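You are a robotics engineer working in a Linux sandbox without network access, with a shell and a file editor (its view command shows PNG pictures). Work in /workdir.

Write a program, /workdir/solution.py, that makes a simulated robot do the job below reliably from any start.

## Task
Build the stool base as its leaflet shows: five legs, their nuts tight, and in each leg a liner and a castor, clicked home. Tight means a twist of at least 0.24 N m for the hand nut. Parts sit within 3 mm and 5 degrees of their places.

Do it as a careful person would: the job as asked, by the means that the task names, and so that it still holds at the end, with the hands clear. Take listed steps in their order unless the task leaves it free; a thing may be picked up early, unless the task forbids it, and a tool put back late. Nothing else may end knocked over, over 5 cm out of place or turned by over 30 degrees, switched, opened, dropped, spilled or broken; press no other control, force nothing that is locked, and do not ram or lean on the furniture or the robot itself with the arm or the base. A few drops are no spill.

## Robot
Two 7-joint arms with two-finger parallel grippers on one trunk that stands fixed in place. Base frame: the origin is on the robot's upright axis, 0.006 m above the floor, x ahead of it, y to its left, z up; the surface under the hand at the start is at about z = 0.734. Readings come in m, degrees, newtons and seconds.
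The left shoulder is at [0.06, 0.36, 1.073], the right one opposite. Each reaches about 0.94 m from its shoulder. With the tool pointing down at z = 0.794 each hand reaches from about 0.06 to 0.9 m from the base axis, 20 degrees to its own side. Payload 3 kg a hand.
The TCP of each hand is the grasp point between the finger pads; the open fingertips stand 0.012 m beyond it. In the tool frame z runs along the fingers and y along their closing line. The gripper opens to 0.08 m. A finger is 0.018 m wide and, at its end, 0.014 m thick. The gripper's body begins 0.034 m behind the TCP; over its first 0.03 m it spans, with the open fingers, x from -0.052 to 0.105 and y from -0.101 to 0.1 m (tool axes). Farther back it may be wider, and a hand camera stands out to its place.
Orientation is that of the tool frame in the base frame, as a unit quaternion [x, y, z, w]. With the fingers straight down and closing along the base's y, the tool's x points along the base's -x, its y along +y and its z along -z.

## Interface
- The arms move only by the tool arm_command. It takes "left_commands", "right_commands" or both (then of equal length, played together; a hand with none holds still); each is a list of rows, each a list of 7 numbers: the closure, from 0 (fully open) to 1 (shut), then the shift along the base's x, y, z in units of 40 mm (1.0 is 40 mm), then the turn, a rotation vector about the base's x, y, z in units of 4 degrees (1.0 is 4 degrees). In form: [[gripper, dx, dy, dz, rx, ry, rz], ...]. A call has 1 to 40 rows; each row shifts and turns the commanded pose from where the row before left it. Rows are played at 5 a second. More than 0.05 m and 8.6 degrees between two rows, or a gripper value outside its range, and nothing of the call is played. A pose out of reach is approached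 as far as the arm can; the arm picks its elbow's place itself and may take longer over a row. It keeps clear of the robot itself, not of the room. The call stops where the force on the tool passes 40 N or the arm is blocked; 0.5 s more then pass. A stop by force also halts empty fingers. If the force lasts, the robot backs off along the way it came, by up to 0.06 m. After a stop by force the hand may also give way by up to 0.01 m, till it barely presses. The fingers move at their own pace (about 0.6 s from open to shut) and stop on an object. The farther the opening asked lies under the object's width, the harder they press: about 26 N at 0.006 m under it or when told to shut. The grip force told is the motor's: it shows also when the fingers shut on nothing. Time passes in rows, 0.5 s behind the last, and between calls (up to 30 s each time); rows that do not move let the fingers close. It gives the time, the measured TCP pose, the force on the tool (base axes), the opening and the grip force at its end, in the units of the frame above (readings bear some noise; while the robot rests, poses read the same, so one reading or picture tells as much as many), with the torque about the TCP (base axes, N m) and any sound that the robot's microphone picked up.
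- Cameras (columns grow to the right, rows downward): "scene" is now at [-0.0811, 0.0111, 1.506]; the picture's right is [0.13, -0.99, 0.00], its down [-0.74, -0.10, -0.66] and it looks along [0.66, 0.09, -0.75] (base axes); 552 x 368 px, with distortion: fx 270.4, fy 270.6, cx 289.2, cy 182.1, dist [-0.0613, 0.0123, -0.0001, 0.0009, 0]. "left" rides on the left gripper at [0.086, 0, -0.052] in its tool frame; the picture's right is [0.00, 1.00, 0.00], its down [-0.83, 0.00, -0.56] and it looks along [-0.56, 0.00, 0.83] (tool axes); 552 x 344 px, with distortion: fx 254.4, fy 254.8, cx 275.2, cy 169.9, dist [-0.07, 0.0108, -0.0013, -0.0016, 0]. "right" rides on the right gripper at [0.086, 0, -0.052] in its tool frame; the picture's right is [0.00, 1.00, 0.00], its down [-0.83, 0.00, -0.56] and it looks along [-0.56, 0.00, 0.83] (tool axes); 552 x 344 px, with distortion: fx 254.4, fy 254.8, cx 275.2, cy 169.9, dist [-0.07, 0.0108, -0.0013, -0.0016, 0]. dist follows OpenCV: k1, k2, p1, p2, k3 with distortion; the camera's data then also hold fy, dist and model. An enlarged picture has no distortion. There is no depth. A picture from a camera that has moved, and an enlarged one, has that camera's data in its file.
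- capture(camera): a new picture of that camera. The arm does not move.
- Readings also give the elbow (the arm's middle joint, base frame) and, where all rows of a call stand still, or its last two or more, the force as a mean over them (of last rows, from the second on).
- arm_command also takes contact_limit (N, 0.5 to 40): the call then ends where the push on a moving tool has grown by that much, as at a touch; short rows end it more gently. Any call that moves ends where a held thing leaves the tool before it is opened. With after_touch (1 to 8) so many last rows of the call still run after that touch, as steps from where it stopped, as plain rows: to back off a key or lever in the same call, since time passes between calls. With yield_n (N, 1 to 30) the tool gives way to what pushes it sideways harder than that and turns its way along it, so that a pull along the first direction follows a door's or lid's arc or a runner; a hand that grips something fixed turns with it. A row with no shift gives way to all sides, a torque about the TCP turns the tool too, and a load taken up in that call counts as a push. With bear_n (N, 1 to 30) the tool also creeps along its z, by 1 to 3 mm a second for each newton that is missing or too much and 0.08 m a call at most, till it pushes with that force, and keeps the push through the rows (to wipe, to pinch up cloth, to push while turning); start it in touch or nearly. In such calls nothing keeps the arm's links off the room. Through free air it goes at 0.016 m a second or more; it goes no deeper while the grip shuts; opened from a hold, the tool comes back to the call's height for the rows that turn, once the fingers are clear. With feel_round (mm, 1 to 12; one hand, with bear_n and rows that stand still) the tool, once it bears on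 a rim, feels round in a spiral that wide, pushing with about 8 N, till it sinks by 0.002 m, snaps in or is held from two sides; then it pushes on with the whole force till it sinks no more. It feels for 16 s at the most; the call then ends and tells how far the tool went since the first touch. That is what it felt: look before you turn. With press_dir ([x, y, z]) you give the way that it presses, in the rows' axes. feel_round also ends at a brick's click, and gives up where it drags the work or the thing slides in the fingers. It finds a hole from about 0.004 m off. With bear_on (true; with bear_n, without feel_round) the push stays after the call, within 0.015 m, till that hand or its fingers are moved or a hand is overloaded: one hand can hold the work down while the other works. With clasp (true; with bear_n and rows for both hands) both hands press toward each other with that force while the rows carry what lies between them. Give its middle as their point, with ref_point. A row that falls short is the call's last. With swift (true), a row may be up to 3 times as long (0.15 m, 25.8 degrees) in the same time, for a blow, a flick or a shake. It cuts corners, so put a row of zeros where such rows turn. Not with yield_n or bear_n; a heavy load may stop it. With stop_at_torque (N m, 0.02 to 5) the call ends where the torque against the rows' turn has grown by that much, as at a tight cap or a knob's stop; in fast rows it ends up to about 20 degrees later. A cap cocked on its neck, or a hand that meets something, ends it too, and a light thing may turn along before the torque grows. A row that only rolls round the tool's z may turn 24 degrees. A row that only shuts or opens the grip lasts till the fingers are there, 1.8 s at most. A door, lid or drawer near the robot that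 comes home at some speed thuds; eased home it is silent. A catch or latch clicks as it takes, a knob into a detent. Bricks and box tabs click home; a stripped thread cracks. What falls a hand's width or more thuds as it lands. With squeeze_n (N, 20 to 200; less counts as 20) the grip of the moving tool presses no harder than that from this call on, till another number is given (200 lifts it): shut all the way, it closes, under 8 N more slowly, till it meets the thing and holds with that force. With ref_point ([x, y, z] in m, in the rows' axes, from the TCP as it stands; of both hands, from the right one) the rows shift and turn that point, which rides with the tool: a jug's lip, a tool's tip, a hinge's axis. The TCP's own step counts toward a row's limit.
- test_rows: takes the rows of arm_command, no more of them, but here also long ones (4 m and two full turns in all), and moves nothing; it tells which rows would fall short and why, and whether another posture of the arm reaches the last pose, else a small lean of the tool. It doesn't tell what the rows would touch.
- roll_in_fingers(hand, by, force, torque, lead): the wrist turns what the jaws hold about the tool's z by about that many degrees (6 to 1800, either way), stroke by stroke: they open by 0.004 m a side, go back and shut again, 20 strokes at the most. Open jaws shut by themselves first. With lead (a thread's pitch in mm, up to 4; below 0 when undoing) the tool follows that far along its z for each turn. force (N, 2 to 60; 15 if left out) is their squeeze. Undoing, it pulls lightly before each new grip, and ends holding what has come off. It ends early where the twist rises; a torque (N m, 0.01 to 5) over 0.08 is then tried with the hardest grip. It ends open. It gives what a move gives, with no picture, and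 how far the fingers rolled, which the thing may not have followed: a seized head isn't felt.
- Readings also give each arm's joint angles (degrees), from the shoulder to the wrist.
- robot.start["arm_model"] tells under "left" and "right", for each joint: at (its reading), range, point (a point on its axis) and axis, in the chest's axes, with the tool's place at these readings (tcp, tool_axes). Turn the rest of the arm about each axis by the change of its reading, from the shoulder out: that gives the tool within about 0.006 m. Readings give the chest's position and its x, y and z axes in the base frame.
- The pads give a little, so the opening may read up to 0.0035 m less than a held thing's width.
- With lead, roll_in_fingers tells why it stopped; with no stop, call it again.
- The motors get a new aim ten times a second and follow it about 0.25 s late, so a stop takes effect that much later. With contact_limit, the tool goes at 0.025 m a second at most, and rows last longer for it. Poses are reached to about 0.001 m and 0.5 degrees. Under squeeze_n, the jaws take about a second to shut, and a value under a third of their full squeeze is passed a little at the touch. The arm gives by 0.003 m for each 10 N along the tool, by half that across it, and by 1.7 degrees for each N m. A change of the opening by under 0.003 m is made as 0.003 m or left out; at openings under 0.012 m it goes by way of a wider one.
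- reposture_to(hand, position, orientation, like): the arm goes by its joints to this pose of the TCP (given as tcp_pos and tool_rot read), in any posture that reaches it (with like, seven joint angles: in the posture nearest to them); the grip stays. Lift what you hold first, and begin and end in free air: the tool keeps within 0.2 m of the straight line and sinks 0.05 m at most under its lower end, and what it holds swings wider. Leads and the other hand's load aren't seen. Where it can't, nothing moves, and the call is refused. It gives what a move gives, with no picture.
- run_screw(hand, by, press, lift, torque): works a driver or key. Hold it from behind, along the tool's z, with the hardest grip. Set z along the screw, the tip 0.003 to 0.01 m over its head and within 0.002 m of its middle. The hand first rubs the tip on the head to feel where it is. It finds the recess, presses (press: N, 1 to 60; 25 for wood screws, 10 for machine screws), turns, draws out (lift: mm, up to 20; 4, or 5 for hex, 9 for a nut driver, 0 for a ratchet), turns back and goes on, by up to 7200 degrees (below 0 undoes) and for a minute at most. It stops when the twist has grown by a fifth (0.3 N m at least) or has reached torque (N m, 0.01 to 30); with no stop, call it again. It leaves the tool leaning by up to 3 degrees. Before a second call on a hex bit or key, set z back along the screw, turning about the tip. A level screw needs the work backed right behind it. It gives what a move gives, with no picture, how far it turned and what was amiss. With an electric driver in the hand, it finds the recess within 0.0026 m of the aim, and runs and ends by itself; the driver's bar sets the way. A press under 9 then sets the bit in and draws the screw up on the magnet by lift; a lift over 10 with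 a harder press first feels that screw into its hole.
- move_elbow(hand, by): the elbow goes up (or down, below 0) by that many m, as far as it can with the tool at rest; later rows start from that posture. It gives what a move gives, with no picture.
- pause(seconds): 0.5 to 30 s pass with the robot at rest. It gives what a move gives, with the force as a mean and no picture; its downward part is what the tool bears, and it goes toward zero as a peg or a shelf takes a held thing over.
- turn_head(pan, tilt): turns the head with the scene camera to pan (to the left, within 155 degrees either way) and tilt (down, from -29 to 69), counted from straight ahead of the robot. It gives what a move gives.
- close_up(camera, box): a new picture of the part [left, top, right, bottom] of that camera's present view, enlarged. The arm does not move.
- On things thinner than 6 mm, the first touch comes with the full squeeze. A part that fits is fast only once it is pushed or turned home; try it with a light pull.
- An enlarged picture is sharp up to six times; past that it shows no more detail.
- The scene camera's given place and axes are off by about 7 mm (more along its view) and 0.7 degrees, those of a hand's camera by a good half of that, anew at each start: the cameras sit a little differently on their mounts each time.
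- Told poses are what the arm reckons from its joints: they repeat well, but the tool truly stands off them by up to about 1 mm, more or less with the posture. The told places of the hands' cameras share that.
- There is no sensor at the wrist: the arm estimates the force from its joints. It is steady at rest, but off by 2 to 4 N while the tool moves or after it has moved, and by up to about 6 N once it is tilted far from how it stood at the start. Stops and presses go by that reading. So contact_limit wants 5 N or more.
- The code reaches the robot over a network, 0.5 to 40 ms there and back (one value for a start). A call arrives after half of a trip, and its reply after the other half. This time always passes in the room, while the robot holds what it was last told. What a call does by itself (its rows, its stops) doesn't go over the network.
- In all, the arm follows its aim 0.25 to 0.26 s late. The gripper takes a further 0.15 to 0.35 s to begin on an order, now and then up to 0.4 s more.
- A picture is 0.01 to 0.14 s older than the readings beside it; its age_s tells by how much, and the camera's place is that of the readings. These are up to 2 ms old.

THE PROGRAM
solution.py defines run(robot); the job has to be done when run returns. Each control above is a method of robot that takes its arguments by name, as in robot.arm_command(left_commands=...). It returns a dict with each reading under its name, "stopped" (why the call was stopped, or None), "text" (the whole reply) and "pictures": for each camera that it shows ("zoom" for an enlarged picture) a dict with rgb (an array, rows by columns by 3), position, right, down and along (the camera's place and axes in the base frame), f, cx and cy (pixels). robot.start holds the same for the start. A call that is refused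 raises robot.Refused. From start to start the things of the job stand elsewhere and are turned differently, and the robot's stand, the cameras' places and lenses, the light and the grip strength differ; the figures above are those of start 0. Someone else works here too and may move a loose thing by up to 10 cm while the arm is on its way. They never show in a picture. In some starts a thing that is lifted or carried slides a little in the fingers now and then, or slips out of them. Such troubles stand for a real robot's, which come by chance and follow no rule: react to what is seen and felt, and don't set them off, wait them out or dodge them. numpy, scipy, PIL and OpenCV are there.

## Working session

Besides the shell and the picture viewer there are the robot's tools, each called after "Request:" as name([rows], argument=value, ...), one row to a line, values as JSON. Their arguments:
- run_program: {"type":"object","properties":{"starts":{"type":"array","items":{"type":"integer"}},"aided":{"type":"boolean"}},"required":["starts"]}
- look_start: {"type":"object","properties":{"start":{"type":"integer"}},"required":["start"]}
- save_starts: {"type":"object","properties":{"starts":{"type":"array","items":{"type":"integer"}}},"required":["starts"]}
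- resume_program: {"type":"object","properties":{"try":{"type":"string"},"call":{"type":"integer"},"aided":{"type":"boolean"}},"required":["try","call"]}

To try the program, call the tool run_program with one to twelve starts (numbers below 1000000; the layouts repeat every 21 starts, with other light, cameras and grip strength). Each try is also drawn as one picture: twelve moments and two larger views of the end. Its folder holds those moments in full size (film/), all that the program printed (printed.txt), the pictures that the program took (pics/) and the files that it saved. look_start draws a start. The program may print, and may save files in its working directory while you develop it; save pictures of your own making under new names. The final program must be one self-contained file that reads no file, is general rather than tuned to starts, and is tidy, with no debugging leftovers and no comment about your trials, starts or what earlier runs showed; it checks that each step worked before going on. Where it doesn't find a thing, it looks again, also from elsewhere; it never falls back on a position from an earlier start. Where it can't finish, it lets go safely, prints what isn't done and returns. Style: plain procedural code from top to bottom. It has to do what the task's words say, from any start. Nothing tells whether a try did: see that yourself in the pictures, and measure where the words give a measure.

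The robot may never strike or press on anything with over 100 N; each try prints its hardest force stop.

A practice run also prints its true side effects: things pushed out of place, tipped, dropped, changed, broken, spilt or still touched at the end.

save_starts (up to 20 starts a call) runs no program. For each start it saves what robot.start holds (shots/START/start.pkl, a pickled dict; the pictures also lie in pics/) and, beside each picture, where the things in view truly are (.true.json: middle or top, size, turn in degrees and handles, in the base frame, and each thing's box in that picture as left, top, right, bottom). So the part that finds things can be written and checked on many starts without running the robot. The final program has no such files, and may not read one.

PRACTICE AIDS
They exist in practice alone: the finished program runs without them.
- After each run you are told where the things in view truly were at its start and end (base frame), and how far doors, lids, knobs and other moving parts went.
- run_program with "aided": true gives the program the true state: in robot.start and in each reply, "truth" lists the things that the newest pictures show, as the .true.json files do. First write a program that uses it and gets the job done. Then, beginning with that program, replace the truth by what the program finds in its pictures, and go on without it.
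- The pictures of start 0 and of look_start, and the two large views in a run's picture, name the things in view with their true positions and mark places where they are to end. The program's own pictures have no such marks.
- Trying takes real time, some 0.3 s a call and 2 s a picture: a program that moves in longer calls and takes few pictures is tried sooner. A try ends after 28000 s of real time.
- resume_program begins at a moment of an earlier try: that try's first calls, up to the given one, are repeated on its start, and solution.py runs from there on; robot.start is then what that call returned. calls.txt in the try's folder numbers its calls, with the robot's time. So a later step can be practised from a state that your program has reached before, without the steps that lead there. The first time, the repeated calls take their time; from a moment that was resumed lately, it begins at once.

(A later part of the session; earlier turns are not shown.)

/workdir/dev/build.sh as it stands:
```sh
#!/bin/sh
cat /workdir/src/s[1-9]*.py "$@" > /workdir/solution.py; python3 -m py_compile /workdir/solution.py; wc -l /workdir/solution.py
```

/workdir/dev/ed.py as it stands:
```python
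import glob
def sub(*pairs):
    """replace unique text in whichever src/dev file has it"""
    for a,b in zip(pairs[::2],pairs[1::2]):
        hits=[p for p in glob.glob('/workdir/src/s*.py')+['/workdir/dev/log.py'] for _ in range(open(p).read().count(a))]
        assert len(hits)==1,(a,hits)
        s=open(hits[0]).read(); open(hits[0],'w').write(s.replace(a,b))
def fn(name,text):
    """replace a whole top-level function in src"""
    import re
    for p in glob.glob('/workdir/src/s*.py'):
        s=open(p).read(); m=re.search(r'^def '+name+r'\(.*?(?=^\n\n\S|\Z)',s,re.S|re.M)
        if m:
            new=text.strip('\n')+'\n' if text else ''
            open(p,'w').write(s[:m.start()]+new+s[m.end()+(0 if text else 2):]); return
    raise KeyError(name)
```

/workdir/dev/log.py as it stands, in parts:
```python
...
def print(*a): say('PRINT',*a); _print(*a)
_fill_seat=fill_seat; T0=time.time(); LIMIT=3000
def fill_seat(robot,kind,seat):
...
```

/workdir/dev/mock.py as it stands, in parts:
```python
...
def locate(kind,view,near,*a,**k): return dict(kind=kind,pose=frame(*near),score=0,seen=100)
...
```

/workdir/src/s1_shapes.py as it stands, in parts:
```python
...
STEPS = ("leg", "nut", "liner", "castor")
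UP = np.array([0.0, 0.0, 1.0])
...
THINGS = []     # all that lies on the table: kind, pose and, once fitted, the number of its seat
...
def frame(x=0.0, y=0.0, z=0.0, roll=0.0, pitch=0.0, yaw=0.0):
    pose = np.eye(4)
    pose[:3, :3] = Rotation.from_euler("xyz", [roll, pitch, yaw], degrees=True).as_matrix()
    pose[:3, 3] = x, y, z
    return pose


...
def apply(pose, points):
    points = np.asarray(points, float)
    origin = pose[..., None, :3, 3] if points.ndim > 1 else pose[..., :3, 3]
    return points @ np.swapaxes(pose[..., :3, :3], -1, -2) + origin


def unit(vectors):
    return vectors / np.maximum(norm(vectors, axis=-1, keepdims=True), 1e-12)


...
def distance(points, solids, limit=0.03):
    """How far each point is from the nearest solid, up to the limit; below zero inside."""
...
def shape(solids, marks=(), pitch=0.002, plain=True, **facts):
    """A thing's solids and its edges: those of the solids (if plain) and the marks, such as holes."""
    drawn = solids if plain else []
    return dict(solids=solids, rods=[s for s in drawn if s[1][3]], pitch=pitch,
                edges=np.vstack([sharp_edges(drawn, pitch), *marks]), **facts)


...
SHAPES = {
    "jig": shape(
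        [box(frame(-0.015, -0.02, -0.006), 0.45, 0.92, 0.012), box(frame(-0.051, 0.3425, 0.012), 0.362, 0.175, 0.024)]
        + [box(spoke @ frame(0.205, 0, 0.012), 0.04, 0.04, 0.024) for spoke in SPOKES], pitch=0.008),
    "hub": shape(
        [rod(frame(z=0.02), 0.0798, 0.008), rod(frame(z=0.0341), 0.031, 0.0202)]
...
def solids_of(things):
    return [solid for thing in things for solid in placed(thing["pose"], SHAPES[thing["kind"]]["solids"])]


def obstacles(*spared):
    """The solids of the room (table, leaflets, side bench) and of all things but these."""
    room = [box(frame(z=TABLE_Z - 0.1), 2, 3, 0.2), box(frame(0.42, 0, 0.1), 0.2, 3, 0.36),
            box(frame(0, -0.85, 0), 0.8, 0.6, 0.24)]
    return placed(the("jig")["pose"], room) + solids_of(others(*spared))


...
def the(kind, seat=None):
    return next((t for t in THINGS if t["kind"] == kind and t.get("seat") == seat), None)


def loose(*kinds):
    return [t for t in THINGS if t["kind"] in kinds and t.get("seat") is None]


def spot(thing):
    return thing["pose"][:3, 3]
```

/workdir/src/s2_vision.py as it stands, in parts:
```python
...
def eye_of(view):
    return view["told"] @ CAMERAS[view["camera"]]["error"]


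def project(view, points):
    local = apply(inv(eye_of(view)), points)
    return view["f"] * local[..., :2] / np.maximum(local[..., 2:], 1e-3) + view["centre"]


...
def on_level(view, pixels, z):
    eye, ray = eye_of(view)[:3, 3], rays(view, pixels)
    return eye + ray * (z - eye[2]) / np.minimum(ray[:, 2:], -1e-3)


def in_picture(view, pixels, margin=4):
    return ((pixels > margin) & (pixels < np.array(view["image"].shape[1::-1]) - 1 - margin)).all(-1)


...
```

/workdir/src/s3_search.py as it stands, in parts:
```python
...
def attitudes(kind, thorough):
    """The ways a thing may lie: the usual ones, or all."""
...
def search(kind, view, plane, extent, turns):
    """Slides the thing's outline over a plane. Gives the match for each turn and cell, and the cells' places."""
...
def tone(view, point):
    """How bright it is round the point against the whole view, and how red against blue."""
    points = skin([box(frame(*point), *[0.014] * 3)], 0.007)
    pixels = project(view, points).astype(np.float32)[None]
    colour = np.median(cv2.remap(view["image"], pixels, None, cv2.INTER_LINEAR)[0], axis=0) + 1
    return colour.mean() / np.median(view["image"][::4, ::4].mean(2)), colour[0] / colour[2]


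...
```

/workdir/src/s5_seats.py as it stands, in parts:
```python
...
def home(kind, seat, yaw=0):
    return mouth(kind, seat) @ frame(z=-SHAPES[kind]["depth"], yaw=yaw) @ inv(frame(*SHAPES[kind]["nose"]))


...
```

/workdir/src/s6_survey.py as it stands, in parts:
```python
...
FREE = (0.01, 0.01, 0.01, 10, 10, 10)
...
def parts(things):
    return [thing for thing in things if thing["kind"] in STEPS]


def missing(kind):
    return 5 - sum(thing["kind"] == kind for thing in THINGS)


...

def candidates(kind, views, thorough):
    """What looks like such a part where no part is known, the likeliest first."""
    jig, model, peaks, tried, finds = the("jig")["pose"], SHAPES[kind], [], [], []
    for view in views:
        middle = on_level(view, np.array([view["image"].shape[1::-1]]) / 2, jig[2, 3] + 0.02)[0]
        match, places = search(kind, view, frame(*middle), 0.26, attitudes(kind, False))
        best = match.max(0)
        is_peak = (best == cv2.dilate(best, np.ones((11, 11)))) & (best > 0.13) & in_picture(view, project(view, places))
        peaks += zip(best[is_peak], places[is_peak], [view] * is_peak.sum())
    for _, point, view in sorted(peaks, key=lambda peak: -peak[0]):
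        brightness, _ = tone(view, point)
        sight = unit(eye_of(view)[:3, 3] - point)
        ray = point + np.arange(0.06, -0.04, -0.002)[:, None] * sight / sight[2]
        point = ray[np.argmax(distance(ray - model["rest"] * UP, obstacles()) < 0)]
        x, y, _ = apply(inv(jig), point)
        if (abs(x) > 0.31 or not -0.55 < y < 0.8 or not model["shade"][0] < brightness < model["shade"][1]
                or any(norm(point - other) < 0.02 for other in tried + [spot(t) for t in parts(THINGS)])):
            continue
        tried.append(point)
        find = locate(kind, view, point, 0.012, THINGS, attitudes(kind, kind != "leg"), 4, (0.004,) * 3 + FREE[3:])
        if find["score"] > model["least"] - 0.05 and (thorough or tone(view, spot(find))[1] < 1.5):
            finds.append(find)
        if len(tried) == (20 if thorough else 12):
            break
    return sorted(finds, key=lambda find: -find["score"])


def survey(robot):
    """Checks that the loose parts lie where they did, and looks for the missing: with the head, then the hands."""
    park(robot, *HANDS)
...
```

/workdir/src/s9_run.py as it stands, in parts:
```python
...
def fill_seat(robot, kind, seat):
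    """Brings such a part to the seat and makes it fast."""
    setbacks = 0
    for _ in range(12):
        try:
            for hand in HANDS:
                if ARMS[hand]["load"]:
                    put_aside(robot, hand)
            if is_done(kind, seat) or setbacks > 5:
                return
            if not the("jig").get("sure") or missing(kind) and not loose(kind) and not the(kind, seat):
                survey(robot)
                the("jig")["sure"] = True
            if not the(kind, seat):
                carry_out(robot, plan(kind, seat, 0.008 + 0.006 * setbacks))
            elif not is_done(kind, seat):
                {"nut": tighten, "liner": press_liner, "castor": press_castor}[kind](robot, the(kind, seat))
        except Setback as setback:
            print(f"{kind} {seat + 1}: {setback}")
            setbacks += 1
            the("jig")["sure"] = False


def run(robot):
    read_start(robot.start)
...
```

```bash
cd /workdir/dev; cat > e.py <<'EOF'
from ed import *
fn('candidates','''
def candidates(kind, views, thorough):
    """What looks like such a part where no part is known, the likeliest first. If thorough, also in odd places."""
    jig, model, peaks, tried, finds = the("jig")["pose"], SHAPES[kind], [], [], []
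    for view in views:
        middle = on_level(view, np.array([view["image"].shape[1::-1]]) / 2, jig[2, 3] + 0.02)[0]
        match, places = search(kind, view, frame(*middle), 0.26, attitudes(kind, False))
        best = match.max(0) * in_picture(view, project(view, places))
        is_peak = (best == cv2.dilate(best, np.ones((11, 11)))) & (best > 0.13)
        peaks += zip(best[is_peak], places[is_peak], [view] * is_peak.sum())
    for _, point, view in sorted(peaks, key=lambda peak: -peak[0]):
        brightness, _ = tone(view, point)
        sight = unit(eye_of(view)[:3, 3] - point)
        ray = point + np.arange(0.06, -0.04, -0.002)[:, None] * sight / sight[2]
        point = ray[np.argmax(distance(ray - model["rest"] * UP, obstacles()) < 0)]
        x, y, _ = apply(inv(jig), point)
        is_odd = y < -0.46 or kind != "leg" and distance(point[None] - model["rest"] * UP, solids_of(loose(*STEPS))) < 0
        if (abs(x) > 0.3 or not -0.55 < y < 0.8 or not model["shade"][0] < brightness < model["shade"][1]
                or any(norm(point - other) < 0.02 for other in tried + [spot(t) for t in parts(THINGS)])
                or is_odd and not thorough):
            continue
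        tried.append(point)
        find = locate(kind, view, point, 0.012, THINGS, attitudes(kind, kind != "leg"), 4, (0.004,) * 3 + FREE[3:])
        if find["score"] > model["least"] - 0.05 and (thorough or tone(view, spot(find))[1] < 1.5):
            finds.append(find)
        if len(tried) == (24 if thorough else 16):
            break
    return sorted(finds, key=lambda find: -find["score"])
''')
sub('''            setbacks += 1
            the("jig")["sure"] = False
''','''            setbacks += 1
            the("jig")["sure"] = False
            if missing(kind) and not the(kind, seat):
                THINGS.append(dict(kind=kind, pose=home(kind, seat), sure=False))
''')
sub("LIMIT=3000","LIMIT=9000")
EOF
python3 e.py; sh build.sh log.py; time python3 mock.py ../runs/017_start42 | tail -5; cat mock.py | head -70
```

```text
1536 /workdir/solution.py
The stool base is built.
import os,pickle,sys
os.environ['OMP_NUM_THREADS']='1'
d=os.path.abspath(sys.argv[1]); os.chdir('/tmp')
exec(compile(open('/workdir/solution.py').read(),'/workdir/solution.py','exec'))
L=pickle.load(open(d+'/log.pkl','rb')); S=pickle.load(open(d+'/start.pkl','rb'))
class R:
    start=S; width=0
    class Refused(Exception): pass
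    def __init__(s): s.r=dict(S,stopped=None,text=''); s.n=0
    def set(s,h,T): s.r[h+'_tcp_pos']=T[:3,3].tolist(); s.r[h+'_tool_rot']=Rotation.from_matrix(T[:3,:3]).as_quat().tolist(); s.r[h+'_joint angles']=postures(h,T[None])[0][0].tolist()
    def reposture_to(s,hand,position,orientation,like):
        T=frame(*position);T[:3,:3]=Rotation.from_quat(orientation).as_matrix(); s.set(hand,T); return dict(s.r)
    def arm_command(s,**k):
        for h in HANDS:
            if h+'_commands' not in k: continue
            T=tool(h); assert 1<=len(k[h+'_commands'])<=40
            for r in k[h+'_commands']: T=moved(T,np.r_[np.array(r[1:4])*.04,np.radians(r[4:])*4])
            s.set(h,T); s.r[h+'_opening']=(1-r[0])*.08 or s.width
        s.n+='stop_at_torque' in k
        return dict(s.r,stopped='torque as asked' if 'stop_at_torque' in k and s.n%5 in(3,4) else None,text='heard: snap' if np.random.rand()<.08 else '')
    def close_up(s,**k): return dict(s.r,pictures=dict(zoom=S['pictures'][k['camera']]))
    def turn_head(s,**k): return dict(s.r)
    def capture(s,**k): return dict(s.r)
    def pause(s,**k): return dict(s.r)
def _fit(things,*a,**k):
    for t in things: t.update(score=.7,seen=100)
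def locate(kind,view,near,*a,**k): return dict(kind=kind,pose=frame(*near),score=0,seen=100)
def sweep_stem(*a): pass
def find_jig(robot):
    e=next(e for e in L if len(e['things'])==22 and all(t.get('sure') for t in e['things'][2:])); THINGS[:]=e['things']
    if '017' in d: THINGS[-1]['pose']=the('jig')['pose']@frame(.099,.278,.0325)
_grasp=grasp
def grasp(robot,hand,part,grip,approach): R.width=grips(part['kind'])[1][grip]; _grasp(robot,hand,part,grip,approach)
run(R())
real	1m26.983s
user	1m25.166s
sys	0m1.152s
```

Request:
run_program(starts=[63,64,65,66,67,68,69,70,71,72,73,74], aided=true)

```text
start 63: the program ran to its end; ended at 1946 s after 1591 calls; force stops 0; side effects: none; picture: runs/020_start63/film.png
truly, at the start (base frame, m): stool leg middle [0.446, -0.246, 0.761], turned -98.0 degrees; socket liner middle [0.495, 0.451, 0.769], turned -94.0 degrees; stool leg middle [0.51, -0.251, 0.761], turned -94.0 degrees; socket liner middle [0.57, 0.445, 0.769], turned -94.0 degrees; stool leg middle [0.58, -0.256, 0.761], turned -94.0 degrees; socket liner middle [0.646, 0.439, 0.769], turned -94.0 degrees; stool leg middle [0.65, -0.262, 0.761], turned -94.0 degrees; socket liner middle [0.722, 0.433, 0.769], turned -94.0 degrees; stool leg middle [0.819, -0.264, 0.761], turned -30.0 degrees; socket liner middle [0.798, 0.427, 0.769], turned -94.0 degrees; hand nut middle [0.49, 0.392, 0.782], turned -94.0 degrees; new castor middle [0.514, 0.513, 0.79], turned -94.0 degrees; hand nut middle [0.566, 0.386, 0.782], turned -94.0 degrees; new castor middle [0.463, 0.295, 0.772], turned 98.0 degrees; hand nut middle [0.642, 0.38, 0.782], turned -94.0 degrees; new castor middle [0.624, 0.587, 0.76], turned 174.0 degrees
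truly, at the end (base frame, m): socket liner middle [0.459, 0.117, 0.793], turned 62.0 degrees; stool leg middle [0.539, 0.11, 0.785], turned 175.0 degrees; new castor middle [0.452, 0.128, 0.823], turned 29.0 degrees
leg 5: the leg has slipped out of the fingers
The stool base is built.

start 64: the program ran to its end; ended at 2074 s after 1797 calls; force stops 0; side effects: none; picture: runs/020_start64/film.png
truly, at the start (base frame, m): stool leg middle [0.479, -0.354, 0.759], turned -93.0 degrees; socket liner middle [0.517, 0.343, 0.767], turned -93.0 degrees; stool leg middle [0.553, -0.255, 0.759], turned -101.0 degrees; socket liner middle [0.593, 0.339, 0.767], turned -93.0 degrees; stool leg middle [0.619, -0.362, 0.759], turned -93.0 degrees; socket liner middle [0.669, 0.335, 0.767], turned -93.0 degrees; stool leg middle [0.711, -0.364, 0.759], turned -109.0 degrees; socket liner middle [0.745, 0.331, 0.767], turned -93.0 degrees; stool leg middle [0.881, -0.281, 0.759], turned 157.0 degrees; socket liner middle [0.82, 0.327, 0.767], turned -93.0 degrees; hand nut middle [0.514, 0.285, 0.779], turned -93.0 degrees; new castor middle [0.541, 0.192, 0.769], turned -138.0 degrees; hand nut middle [0.59, 0.28, 0.779], turned -93.0 degrees; new castor middle [0.609, 0.47, 0.762], turned 86.0 degrees; hand nut middle [0.666, 0.276, 0.779], turned -93.0 degrees; new castor middle [0.686, 0.397, 0.788], turned -93.0 degrees
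truly, at the end (base frame, m): stool leg middle [0.667, 0.126, 0.783], turned 105.0 degrees; socket liner middle [0.646, 0.203, 0.791], turned 173.0 degrees; stool leg middle [0.646, -0.153, 0.783], turned -111.0 degrees; socket liner middle [0.489, 0.007, 0.791], turned -29.0 degrees; stool leg middle [0.57, 0.003, 0.783], turned 177.0 degrees; hand nut middle [0.689, 0.049, 0.801], turned -61.0 degrees; new castor middle [0.637, 0.212, 0.82], turned 45.0 degrees; new castor middle [0.478, 0.001, 0.82], turned 122.0 degrees; hand nut middle [0.648, -0.001, 0.801], turned 23.0 degrees; lever middle [0.607, -0.692, 0.772], turned -93.0 degrees
leg 3: the hand met something on its way down
leg 2: the leg is caught
leg 2: the leg sits wrong in the fingers
castor 5: the castor is not where it was
Not done: leg 2, nut 2, liner 2, castor 2

start 65: the program ran to its end; ended at 21 s after 20 calls; force stops 0; side effects: none; picture: runs/020_start65/film.png
truly, at the start (base frame, m): stool leg middle [0.33, -0.249, 0.76], turned -89.0 degrees; socket liner middle [0.341, 0.387, 0.768], turned -90.0 degrees; stool leg middle [0.41, -0.312, 0.76], turned -90.0 degrees; socket liner middle [0.417, 0.387, 0.768], turned -90.0 degrees; stool leg middle [0.48, -0.312, 0.76], turned -90.0 degrees; socket liner middle [0.493, 0.387, 0.768], turned -90.0 degrees; stool leg middle [0.645, -0.301, 0.76], turned 162.0 degrees; socket liner middle [0.569, 0.386, 0.768], turned -90.0 degrees; stool leg middle [0.703, -0.194, 0.76], turned 169.0 degrees; socket liner middle [0.645, 0.386, 0.768], turned -90.0 degrees; hand nut middle [0.341, 0.328, 0.781], turned -90.0 degrees; new castor middle [0.356, 0.45, 0.79], turned -90.0 degrees; hand nut middle [0.417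, 0.328, 0.781], turned -90.0 degrees; new castor middle [0.345, 0.189, 0.771], turned 50.0 degrees; hand nut middle [0.493, 0.328, 0.781], turned -90.0 degrees; new castor middle [0.463, 0.18, 0.771], turned 132.0 degrees
truly, at the end (base frame, m): stool leg middle [0.645, -0.301, 0.76], turned 162.0 degrees; stool leg middle [0.703, -0.194, 0.76], turned 169.0 degrees; new castor middle [0.463, 0.18, 0.771], turned 132.0 degrees; lever middle [0.484, -0.643, 0.773], turned -90.0 degrees; tissue middle [0.605, -0.741, 0.783], its own corners [[0.667, -0.666, 0.771], [0.666, -0.816, 0.771], [0.558, -0.809, 0.826], [0.56, -0.671, 0.827]], 75% lying open
Nothing is done: a pose is out of the left arm's reach.

start 66: the program ran to its end; ended at 1908 s after 1566 calls; force stops 0; side effects: none; picture: runs/020_start66/film.png
truly, at the start (base frame, m): stool leg middle [0.472, -0.312, 0.764], turned -90.0 degrees; socket liner middle [0.467, 0.387, 0.772], turned -90.0 degrees; stool leg middle [0.542, -0.311, 0.764], turned -90.0 degrees; socket liner middle [0.543, 0.387, 0.772], turned -90.0 degrees; stool leg middle [0.612, -0.311, 0.764], turned -90.0 degrees; socket liner middle [0.619, 0.388, 0.772], turned -90.0 degrees; stool leg middle [0.682, -0.31, 0.764], turned -90.0 degrees; socket liner middle [0.695, 0.388, 0.772], turned -90.0 degrees; stool leg middle [0.844, -0.258, 0.764], turned 36.0 degrees; socket liner middle [0.771, 0.389, 0.772], turned -90.0 degrees; hand nut middle [0.467, 0.328, 0.785], turned -90.0 degrees; new castor middle [0.607, 0.261, 0.788], turned 175.0 degrees; hand nut middle [0.543, 0.328, 0.785], turned -90.0 degrees; new castor middle [0.463, 0.236, 0.775], turned -58.0 degrees; hand nut middle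 [0.619, 0.329, 0.785], turned -90.0 degrees; new castor middle [0.555, 0.511, 0.763], turned 176.0 degrees
truly, at the end (base frame, m): stool leg middle [0.54, 0.05, 0.788], turned -179.0 degrees; socket liner middle [0.46, 0.049, 0.796], turned 99.0 degrees; new castor middle [0.453, 0.06, 0.826], turned 30.0 degrees; lever middle [0.62, -0.642, 0.777], turned -90.0 degrees
The stool base is built.

start 67: the program ran to its end; ended at 2515 s after 2093 calls; force stops 0; side effects: none; picture: runs/020_start67/film.png
truly, at the start (base frame, m): stool leg middle [0.536, -0.209, 0.763], turned -86.0 degrees; socket liner middle [0.488, 0.488, 0.771], turned -86.0 degrees; stool leg middle [0.606, -0.204, 0.763], turned -86.0 degrees; socket liner middle [0.564, 0.493, 0.771], turned -86.0 degrees; stool leg middle [0.675, -0.2, 0.763], turned -86.0 degrees; socket liner middle [0.64, 0.498, 0.771], turned -86.0 degrees; stool leg middle [0.745, -0.195, 0.763], turned -86.0 degrees; socket liner middle [0.716, 0.503, 0.771], turned -86.0 degrees; stool leg middle [0.877, -0.076, 0.763], turned 56.0 degrees; socket liner middle [0.791, 0.508, 0.771], turned -86.0 degrees; hand nut middle [0.492, 0.429, 0.783], turned -86.0 degrees; new castor middle [0.582, 0.378, 0.773], turned -141.0 degrees; hand nut middle [0.568, 0.434, 0.783], turned -86.0 degrees; new castor middle [0.469, 0.341, 0.773], turned 168.0 degrees; hand nut middle [0.644, 0.439, 0.783], turned -86.0 degrees; new castor middle [0.65, 0.562, 0.792], turned -86.0 degrees
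truly, at the end (base frame, m): stool leg middle [0.683, 0.035, 0.787], turned -104.0 degrees; socket liner middle [0.664, -0.043, 0.795], turned 56.0 degrees; new castor middle [0.651, -0.046, 0.824], turned 105.0 degrees
leg 5: a pose is out of the left arm's reach
nut 1: no way was found to bring a nut there
nut 1: no way was found to bring a nut there
nut 1: no way was found to bring a nut there
nut 1: no way was found to bring a nut there
nut 1: the nut is not where it was
nut 1: no way was found to bring a nut there
Not done: nut 1, liner 1, castor 1

start 68: the program ran to its end; ended at 2222 s after 1840 calls; force stops 1, the hardest at 44 N; side effects: none; picture: runs/020_start68/film.png
truly, at the start (base frame, m): stool leg middle [0.462, -0.175, 0.755], turned -103.0 degrees; socket liner middle [0.559, 0.389, 0.766], turned -95.0 degrees; stool leg middle [0.57, -0.214, 0.758], turned -106.0 degrees; socket liner middle [0.635, 0.382, 0.766], turned -95.0 degrees; stool leg middle [0.633, -0.319, 0.758], turned -95.0 degrees; socket liner middle [0.71, 0.375, 0.766], turned -95.0 degrees; stool leg middle [0.703, -0.326, 0.758], turned -95.0 degrees; socket liner middle [0.786, 0.368, 0.766], turned -95.0 degrees; stool leg middle [0.855, -0.323, 0.758], turned 25.0 degrees; socket liner middle [0.862, 0.361, 0.766], turned -95.0 degrees; hand nut middle [0.554, 0.331, 0.778], turned -95.0 degrees; new castor middle [0.528, 0.274, 0.768], turned -175.0 degrees; hand nut middle [0.629, 0.323, 0.778], turned -95.0 degrees; new castor middle [0.66, 0.511, 0.756], turned -53.0 degrees; hand nut middle [0.705, 0.316, 0.778], turned -95.0 degrees; new castor middle [0.731, 0.436, 0.787], turned -95.0 degrees
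truly, at the end (base frame, m): socket liner middle [0.517, 0.053, 0.79], turned -127.0 degrees; stool leg middle [0.598, 0.047, 0.782], turned 175.0 degrees; new castor middle [0.511, 0.065, 0.819], turned 29.0 degrees; lever middle [0.607, -0.649, 0.771], turned -95.0 degrees
leg 5: the left arm was stopped on its way
nut 2: the nut is caught
nut 2: the nut could not be set in place
The stool base is built.

start 69: the program ran to its end; ended at 2559 s after 2257 calls; force stops 30, the hardest at 55 N; side effects: none; picture: runs/020_start69/film.png
truly, at the start (base frame, m): stool leg middle [0.43, -0.168, 0.762], turned 84.0 degrees; socket liner middle [0.448, 0.412, 0.77], turned -92.0 degrees; stool leg middle [0.499, -0.288, 0.762], turned -92.0 degrees; socket liner middle [0.524, 0.41, 0.77], turned -92.0 degrees; stool leg middle [0.569, -0.29, 0.762], turned -92.0 degrees; socket liner middle [0.6, 0.408, 0.77], turned -92.0 degrees; stool leg middle [0.66, -0.219, 0.762], turned -93.0 degrees; socket liner middle [0.676, 0.406, 0.77], turned -92.0 degrees; stool leg middle [0.746, -0.283, 0.762], turned -111.0 degrees; socket liner middle [0.752, 0.403, 0.77], turned -92.0 degrees; hand nut middle [0.447, 0.353, 0.783], turned -92.0 degrees; new castor middle [0.464, 0.474, 0.792], turned -92.0 degrees; hand nut middle [0.523, 0.351, 0.783], turned -92.0 degrees; new castor middle [0.504, 0.291, 0.773], turned -90.0 degrees; hand nut middle [0.599, 0.349, 0.783], turned -92.0 degrees; new castor middle [0.616, 0.47, 0.792], turned -92.0 degrees
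truly, at the end (base frame, m): socket liner middle [0.429, 0.078, 0.794], turned -132.0 degrees; stool leg middle [0.51, 0.075, 0.786], turned 178.0 degrees; new castor middle [0.439, 0.088, 0.824], turned -46.0 degrees; lever middle [0.566, -0.621, 0.775], turned -92.0 degrees
leg 5: the hand met something on its way down
liner 5: the liner could not be set in place
liner 5: the liner could not be set in place
liner 5: the liner could not be set in place
liner 5: the liner could not be set in place
liner 5: the liner could not be set in place
liner 5: the liner could not be set in place
castor 3: the castor could not be set in place
Not done: liner 5, castor 5

start 70: the program ran to its end; ended at 19 s after 20 calls; force stops 0; side effects: none; picture: runs/020_start70/film.png
truly, at the start (base frame, m): stool leg middle [0.402, -0.292, 0.755], turned -85.0 degrees; socket liner middle [0.339, 0.403, 0.763], turned -85.0 degrees; stool leg middle [0.472, -0.286, 0.755], turned -85.0 degrees; socket liner middle [0.415, 0.41, 0.763], turned -85.0 degrees; stool leg middle [0.552, -0.236, 0.755], turned 98.0 degrees; socket liner middle [0.491, 0.417, 0.763], turned -85.0 degrees; stool leg middle [0.611, -0.273, 0.755], turned -85.0 degrees; socket liner middle [0.566, 0.424, 0.763], turned -85.0 degrees; stool leg middle [0.763, -0.138, 0.755], turned -163.0 degrees; socket liner middle [0.642, 0.431, 0.763], turned -85.0 degrees; hand nut middle [0.345, 0.345, 0.775], turned -85.0 degrees; new castor middle [0.286, 0.517, 0.753], turned -131.0 degrees; hand nut middle [0.42, 0.351, 0.775], turned -85.0 degrees; new castor middle [0.424, 0.474, 0.784], turned -85.0 degrees; hand nut middle [0.496, 0.358, 0.775], turned -85.0 degrees; new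 castor middle [0.456, 0.216, 0.765], turned -90.0 degrees
truly, at the end (base frame, m): stool leg middle [0.763, -0.138, 0.755], turned -163.0 degrees; lever middle [0.577, -0.609, 0.768], turned -85.0 degrees
Nothing is done: a pose is out of the left arm's reach.

start 71: the program ran to its end; ended at 1821 s after 1545 calls; force stops 0; side effects: none; picture: runs/020_start71/film.png
truly, at the start (base frame, m): stool leg middle [0.453, -0.088, 0.768], turned 93.0 degrees; socket liner middle [0.431, 0.497, 0.776], turned -89.0 degrees; stool leg middle [0.512, -0.2, 0.768], turned -89.0 degrees; socket liner middle [0.507, 0.498, 0.776], turned -89.0 degrees; stool leg middle [0.582, -0.199, 0.768], turned -89.0 degrees; socket liner middle [0.583, 0.499, 0.776], turned -89.0 degrees; stool leg middle [0.652, -0.198, 0.768], turned -89.0 degrees; socket liner middle [0.659, 0.5, 0.776], turned -89.0 degrees; stool leg middle [0.778, -0.166, 0.768], turned -99.0 degrees; socket liner middle [0.735, 0.502, 0.776], turned -89.0 degrees; hand nut middle [0.432, 0.438, 0.788], turned -89.0 degrees; new castor middle [0.406, 0.625, 0.771], turned 100.0 degrees; hand nut middle [0.508, 0.439, 0.788], turned -89.0 degrees; new castor middle [0.52, 0.561, 0.797], turned -89.0 degrees; hand nut middle [0.584, 0.44, 0.788], turned -89.0 degrees; new castor middle [0.518, 0.379, 0.778], turned -97.0 degrees
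truly, at the end (base frame, m): stool leg middle [0.751, 0.085, 0.792], turned -35.0 degrees; socket liner middle [0.817, 0.04, 0.8], turned 84.0 degrees; stool leg middle [0.6, 0.034, 0.792], turned -108.0 degrees; socket liner middle [0.575, -0.042, 0.8], turned -137.0 degrees; new castor middle [0.569, -0.031, 0.829], turned 30.0 degrees; new castor middle [0.828, 0.032, 0.829], turned -122.0 degrees; hand nut middle [0.624, 0.11, 0.81], turned -138.0 degrees
leg 1: the right arm was stopped on its way
castor 1: no way was found to bring a castor there
castor 1: no way was found to bring a castor there
castor 1: no way was found to bring a castor there
castor 1: no way was found to bring a castor there
castor 1: no way was found to bring a castor there
castor 1: no way was found to bring a castor there
Not done: castor 1

start 72: the program ran to its end; ended at 2083 s after 1700 calls; force stops 0; side effects: none; picture: runs/020_start72/film.png
truly, at the start (base frame, m): stool leg middle [0.423, -0.321, 0.758], turned -92.0 degrees; socket liner middle [0.451, 0.377, 0.766], turned -92.0 degrees; stool leg middle [0.492, -0.324, 0.758], turned -92.0 degrees; socket liner middle [0.527, 0.374, 0.766], turned -92.0 degrees; stool leg middle [0.561, -0.393, 0.758], turned -98.0 degrees; socket liner middle [0.603, 0.37, 0.766], turned -92.0 degrees; stool leg middle [0.689, -0.203, 0.758], turned 87.0 degrees; socket liner middle [0.679, 0.367, 0.766], turned -92.0 degrees; stool leg middle [0.804, -0.222, 0.758], turned 114.0 degrees; socket liner middle [0.755, 0.364, 0.766], turned -92.0 degrees; hand nut middle [0.449, 0.318, 0.779], turned -92.0 degrees; new castor middle [0.444, 0.504, 0.763], turned 91.0 degrees; hand nut middle [0.524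, 0.315, 0.779], turned -92.0 degrees; new castor middle [0.435, 0.162, 0.769], turned 86.0 degrees; hand nut middle [0.6, 0.312, 0.779], turned -92.0 degrees; new castor middle [0.519, 0.218, 0.769], turned -27.0 degrees
truly, at the end (base frame, m): socket liner middle [0.427, 0.04, 0.79], turned -53.0 degrees; stool leg middle [0.507, 0.037, 0.782], turned 178.0 degrees; new castor middle [0.42, 0.051, 0.82], turned 30.0 degrees; lever middle [0.554, -0.658, 0.771], turned -92.0 degrees
nut 3: the nut could not be set in place
The stool base is built.

start 73: the program ran to its end; ended at 2223 s after 1740 calls; force stops 0; side effects: none; picture: runs/020_start73/film.png
truly, at the start (base frame, m): stool leg middle [0.517, -0.338, 0.77], turned -84.0 degrees; socket liner middle [0.45, 0.358, 0.778], turned -84.0 degrees; stool leg middle [0.587, -0.331, 0.77], turned -84.0 degrees; socket liner middle [0.525, 0.365, 0.778], turned -84.0 degrees; stool leg middle [0.657, -0.324, 0.77], turned -84.0 degrees; socket liner middle [0.601, 0.372, 0.778], turned -84.0 degrees; stool leg middle [0.728, -0.224, 0.77], turned -82.0 degrees; socket liner middle [0.676, 0.38, 0.778], turned -84.0 degrees; stool leg middle [0.8, -0.225, 0.77], turned -79.0 degrees; socket liner middle [0.752, 0.387, 0.778], turned -84.0 degrees; hand nut middle [0.455, 0.299, 0.79], turned -84.0 degrees; new castor middle [0.517, 0.17, 0.78], turned -128.0 degrees; hand nut middle [0.531, 0.306, 0.79], turned -84.0 degrees; new castor middle [0.449, 0.493, 0.768], turned 8.0 degrees; hand nut middle [0.607, 0.314, 0.79], turned -84.0 degrees; new castor middle [0.618, 0.238, 0.793], turned 95.0 degrees
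truly, at the end (base frame, m): stool leg middle [0.553, 0.029, 0.794], turned -174.0 degrees; socket liner middle [0.473, 0.021, 0.802], turned 173.0 degrees; new castor middle [0.482, 0.03, 0.831], turned -45.0 degrees
leg 1: the leg is caught
castor 5: the fingers did not get the castor
castor 1: the hand met something on its way down
The stool base is built.

start 74: the program ran to its end; ended at 1893 s after 1568 calls; force stops 0; side effects: none; picture: runs/020_start74/film.png
truly, at the start (base frame, m): stool leg middle [0.464, -0.162, 0.767], turned -85.0 degrees; socket liner middle [0.406, 0.534, 0.775], turned -85.0 degrees; stool leg middle [0.534, -0.156, 0.767], turned -85.0 degrees; socket liner middle [0.482, 0.54, 0.775], turned -85.0 degrees; stool leg middle [0.6, -0.179, 0.767], turned 97.0 degrees; socket liner middle [0.557, 0.546, 0.775], turned -85.0 degrees; stool leg middle [0.673, -0.145, 0.767], turned -85.0 degrees; socket liner middle [0.633, 0.553, 0.775], turned -85.0 degrees; stool leg middle [0.8, -0.085, 0.767], turned -64.0 degrees; socket liner middle [0.709, 0.559, 0.775], turned -85.0 degrees; hand nut middle [0.411, 0.475, 0.787], turned -85.0 degrees; new castor middle [0.415, 0.598, 0.796], turned -85.0 degrees; hand nut middle [0.486, 0.481, 0.787], turned -85.0 degrees; new castor middle [0.457, 0.294, 0.777], turned 20.0 degrees; hand nut middle [0.562, 0.488, 0.787], turned -85.0 degrees; new castor middle [0.611, 0.676, 0.766], turned 118.0 degrees
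truly, at the end (base frame, m): socket liner middle [0.424, 0.198, 0.799], turned -20.0 degrees; stool leg middle [0.504, 0.204, 0.791], turned -175.0 degrees; new castor middle [0.431, 0.209, 0.828], turned -31.0 degrees
The stool base is built.
```

```bash
cd /workdir/dev; ./o 020_start64 "PLAN|PRINT|STOP|DONE|inspect.* leg|hold.*|push" 200 | head -48; ./o 020_start63 "DONE" | tail -1
```

```text
#44 inspect v26 leg [28 -359 12] 0.72>0.60 moved 2 seat None err [-0.8 -0.2 -0.5] tilt 0/0
#48 inspect v28 leg [-136 -259 12] 0.69>0.71 moved 1 seat None err [0 -0.1 -0.4] tilt 0/0
#52 inspect v30 leg [-64 -362 12] 0.64>0.71 moved 1 seat None err [-0.2 0.2 -0.3] tilt 0/0
#56 inspect v32 leg [-204 -363 12] 0.64>0.62 moved 1 seat None err [-0.1 -0.4 -0.4] tilt 0/0
#60 inspect v34 leg [193 -267 12] 0.58>0.71 moved 1 seat None err [-0.6 -0.1 -0.6] tilt 1/0
#121 PLAN leg 2 leg [-64 -362 12] right cost 0.5 grip [-15 0 3] 32 0 lean 0 cam+0.0 -> 2 lean 0 cam+0.0 3s
#129 PRINT leg 3: the hand met something on its way down
#140 inspect v73 leg [-45 -386 13] 0.71>0.53 moved 30 seat None err [0.1 0.4 0] tilt 0/0
#140 PLAN leg 2 leg [-45 -386 13] right cost 1.1 grip [0 0 3] 32 0 lean 0 cam+0.0 -> 2 lean 0 cam+0.0 2s
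#151 hold v76 0.63 n108 [0.3 0.6 -0.3 -0.9 0 0.1] open 0.032 err [0.1 0.2 0.6] tilt 1/0
#155 hold v78 0.61 n107 [-0.1 0.4 -0.2 -0.6 -0.1 0] open 0.032 err [0.9 0.9 1.2] tilt 1/1
#173 push p0 short 1.8 from [0.2 0.1] end [0.5 -0.1 1.8 0.3 -0.2 0] F [-0.1 -0.3 6.9] open 32.0 2:4 2:7
#177 DONE leg 2 wall 355
#177 PLAN leg 3 leg [-136 -259 12] left cost 0.9 grip [-14 0 4] 32 0 lean 10 cam-0.2 -> 3 lean 10 cam-0.2 1s
#191 hold v82 0.66 n82 [0.5 -0.3 -0.4 -0.1 -0.3 0] open 0.032 err [0.2 -0.6 0.9] tilt 0/0
#195 hold v84 0.67 n82 [0 -0.1 -0.1 -0.3 0 0.1] open 0.032 err [0.3 -0.3 0.4] tilt 0/0
#210 push p1 short 15.2 from [-0.1 0.2] end [-0.8 -0.5 15.2 -0.1 -0.3 -0.1] F [0.3 0.3 7.3] open 32.0 35:3 19:3 17:4 17:3 15:3 15:7
#218 inspect v87 leg [108 81 48] 0.67>0.52 moved 3 seat None err [0.8 -0.2 -0.4] tilt 7/7
#218 PLAN leg 3 leg [108 81 48] left cost 1.0 grip [-14 0 4] 32 0 lean 4 cam-0.1 slant -3 -> 3 lean 10 cam-0.2 0s
#233 hold v90 0.64 n78 [0.9 0.2 -0.9 0 -0.2 -0.1] open 0.032 err [-0.5 -0.6 -0.1] tilt 0/0
#237 hold v92 0.69 n83 [-0.1 0.4 -0.2 -0.4 0.1 0.1] open 0.032 err [0.2 -0.1 0.7] tilt 1/0
#259 push p2 short 1.2 from [0.2 0.1] end [-1.4 -0.3 1.2 -0.2 0 -0.2] F [0.5 -0.9 6.7] open 32.0 33:5 6:4 5:4 2:3 1:4 1:7
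#263 DONE leg 3 wall 495
#263 PLAN leg 4 leg [-204 -363 12] right cost 0.7 grip [0 0 3] 32 0 lean 0 cam+0.0 -> 4 lean 0 cam-0.0 1s
#276 hold v96 0.75 n107 [-0.1 0.4 -1.1 1.4 0.3 0.2] open 0.032 err [-0.4 0.1 0.7] tilt 1/0
#280 hold v98 0.74 n107 [-0.1 0 0 0.2 -0.1 0.1] open 0.032 err [-0.6 -0.2 0.9] tilt 0/2
#302 push p3 short 1.4 from [0.2 0.9] end [-0.1 0.4 1.4 0 -0.4 0] F [1.8 0 6.1] open 32.0 1:6 1:6
#306 DONE leg 4 wall 552
#306 PLAN leg 1 leg [28 -359 12] right cost 0.8 grip [-2 0 5] 32 0 lean 20 cam+0.3 -> 1 lean 20 cam+0.3 1s
#317 hold v102 0.66 n103 [-0.6 0.5 -2.3 0.6 0.2 0.2] open 0.032 err [-0.4 -1.2 1.2] tilt 1/0
#321 hold v104 0.60 n102 [-0.1 0 0.2 0 -0.1 0] open 0.032 err [0.3 -1.6 1.9] tilt 0/1
#340 push p4 short 14.7 from [-1.1 0] end [-0.5 -1.8 14.7 0 0 0.2] F [0.8 -2.2 6.1] open 32.0 21:3 19:4 16:3 15:4 15:6
#348 inspect v107 leg [-40 -129 48] 0.60>0.69 moved 2 seat None err [0.1 -0.2 -0.8] tilt 8/8
#348 PLAN leg 1 leg [-40 -129 48] left cost 0.6 grip [0 0 3] 32 0 lean 8 cam+0.1 slant 1 -> 1 lean 0 cam+0.0 0s
#364 hold v110 0.71 n77 [0.2 -0.2 -0.6 0.4 -0.5 -0.3] open 0.032 err [0 -0.1 0.9] tilt 1/1
#368 hold v112 0.69 n78 [-0.5 -0.3 -0.4 0.8 -0.2 0.1] open 0.032 err [-0.1 -0.8 0.9] tilt 1/1
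#383 push p5 short 13.7 from [-0.2 0] end [-0.4 -1.1 13.7 -0.2 0.2 0.4] F [-1.4 -2.5 7.9] open 32.0 20:3 16:3 14:3 14:8
#391 inspect v115 leg [-40 -129 48] 0.69>0.54 moved 1 seat None err [-0.2 -0.3 -0.3] tilt 8/8
#391 PLAN leg 1 leg [-40 -129 48] left cost 0.6 grip [0 0 3] 32 0 lean 8 cam+0.1 slant -1 -> 1 lean 0 cam+0.0 1s
#406 hold v118 0.71 n82 [-0.5 0.1 -0.1 1 -0.1 -0.3] open 0.032 err [0.3 -0.4 0.4] tilt 1/1
#410 hold v120 0.69 n79 [-0.1 -0.4 0 -0.1 -0.2 0] open 0.032 err [0.1 -0.7 1] tilt 1/2
#427 push p6 short 13.4 from [-0.1 0.2] end [-0.7 -1 13.4 -0.2 0.1 -0.2] F [-3.3 0.6 6.8] open 32.0 19:3 17:3 13:3 13:5 13:7
#435 inspect v123 leg [-40 -129 49] 0.69>0.54 moved 1 seat None err [-0.5 -0.1 0.2] tilt 8/8
#435 PLAN leg 1 leg [-40 -129 49] left cost 0.6 grip [0 0 3] 32 0 lean 8 cam+0.1 slant -1 -> 1 lean 0 cam+0.0 1s
#450 hold v126 0.69 n82 [-0.4 0 0.7 -0.4 -0.1 -0.5] open 0.032 err [0 -0.9 0.7] tilt 0/0
#454 hold v128 0.67 n80 [0 -0.1 -0.4 0.7 -0.4 0.2] open 0.032 err [0.2 -0.4 1.3] tilt 1/0
#474 push p7 short 13.9 from [-0.1 -0.2] end [-1.5 -0.9 13.9 -0.2 0 0] F [0.3 -2.6 6.2] open 32.0 37:3 36:3 34:5 21:3 19:3 19:4 15:4 14:6 14:6
#482 inspect v131 leg [-42 -129 48] 0.67>0.55 moved 2 seat None err [-0.9 -0.8 -0.3] tilt 8/8
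#1584 DONE castor 0 wall 3258
```

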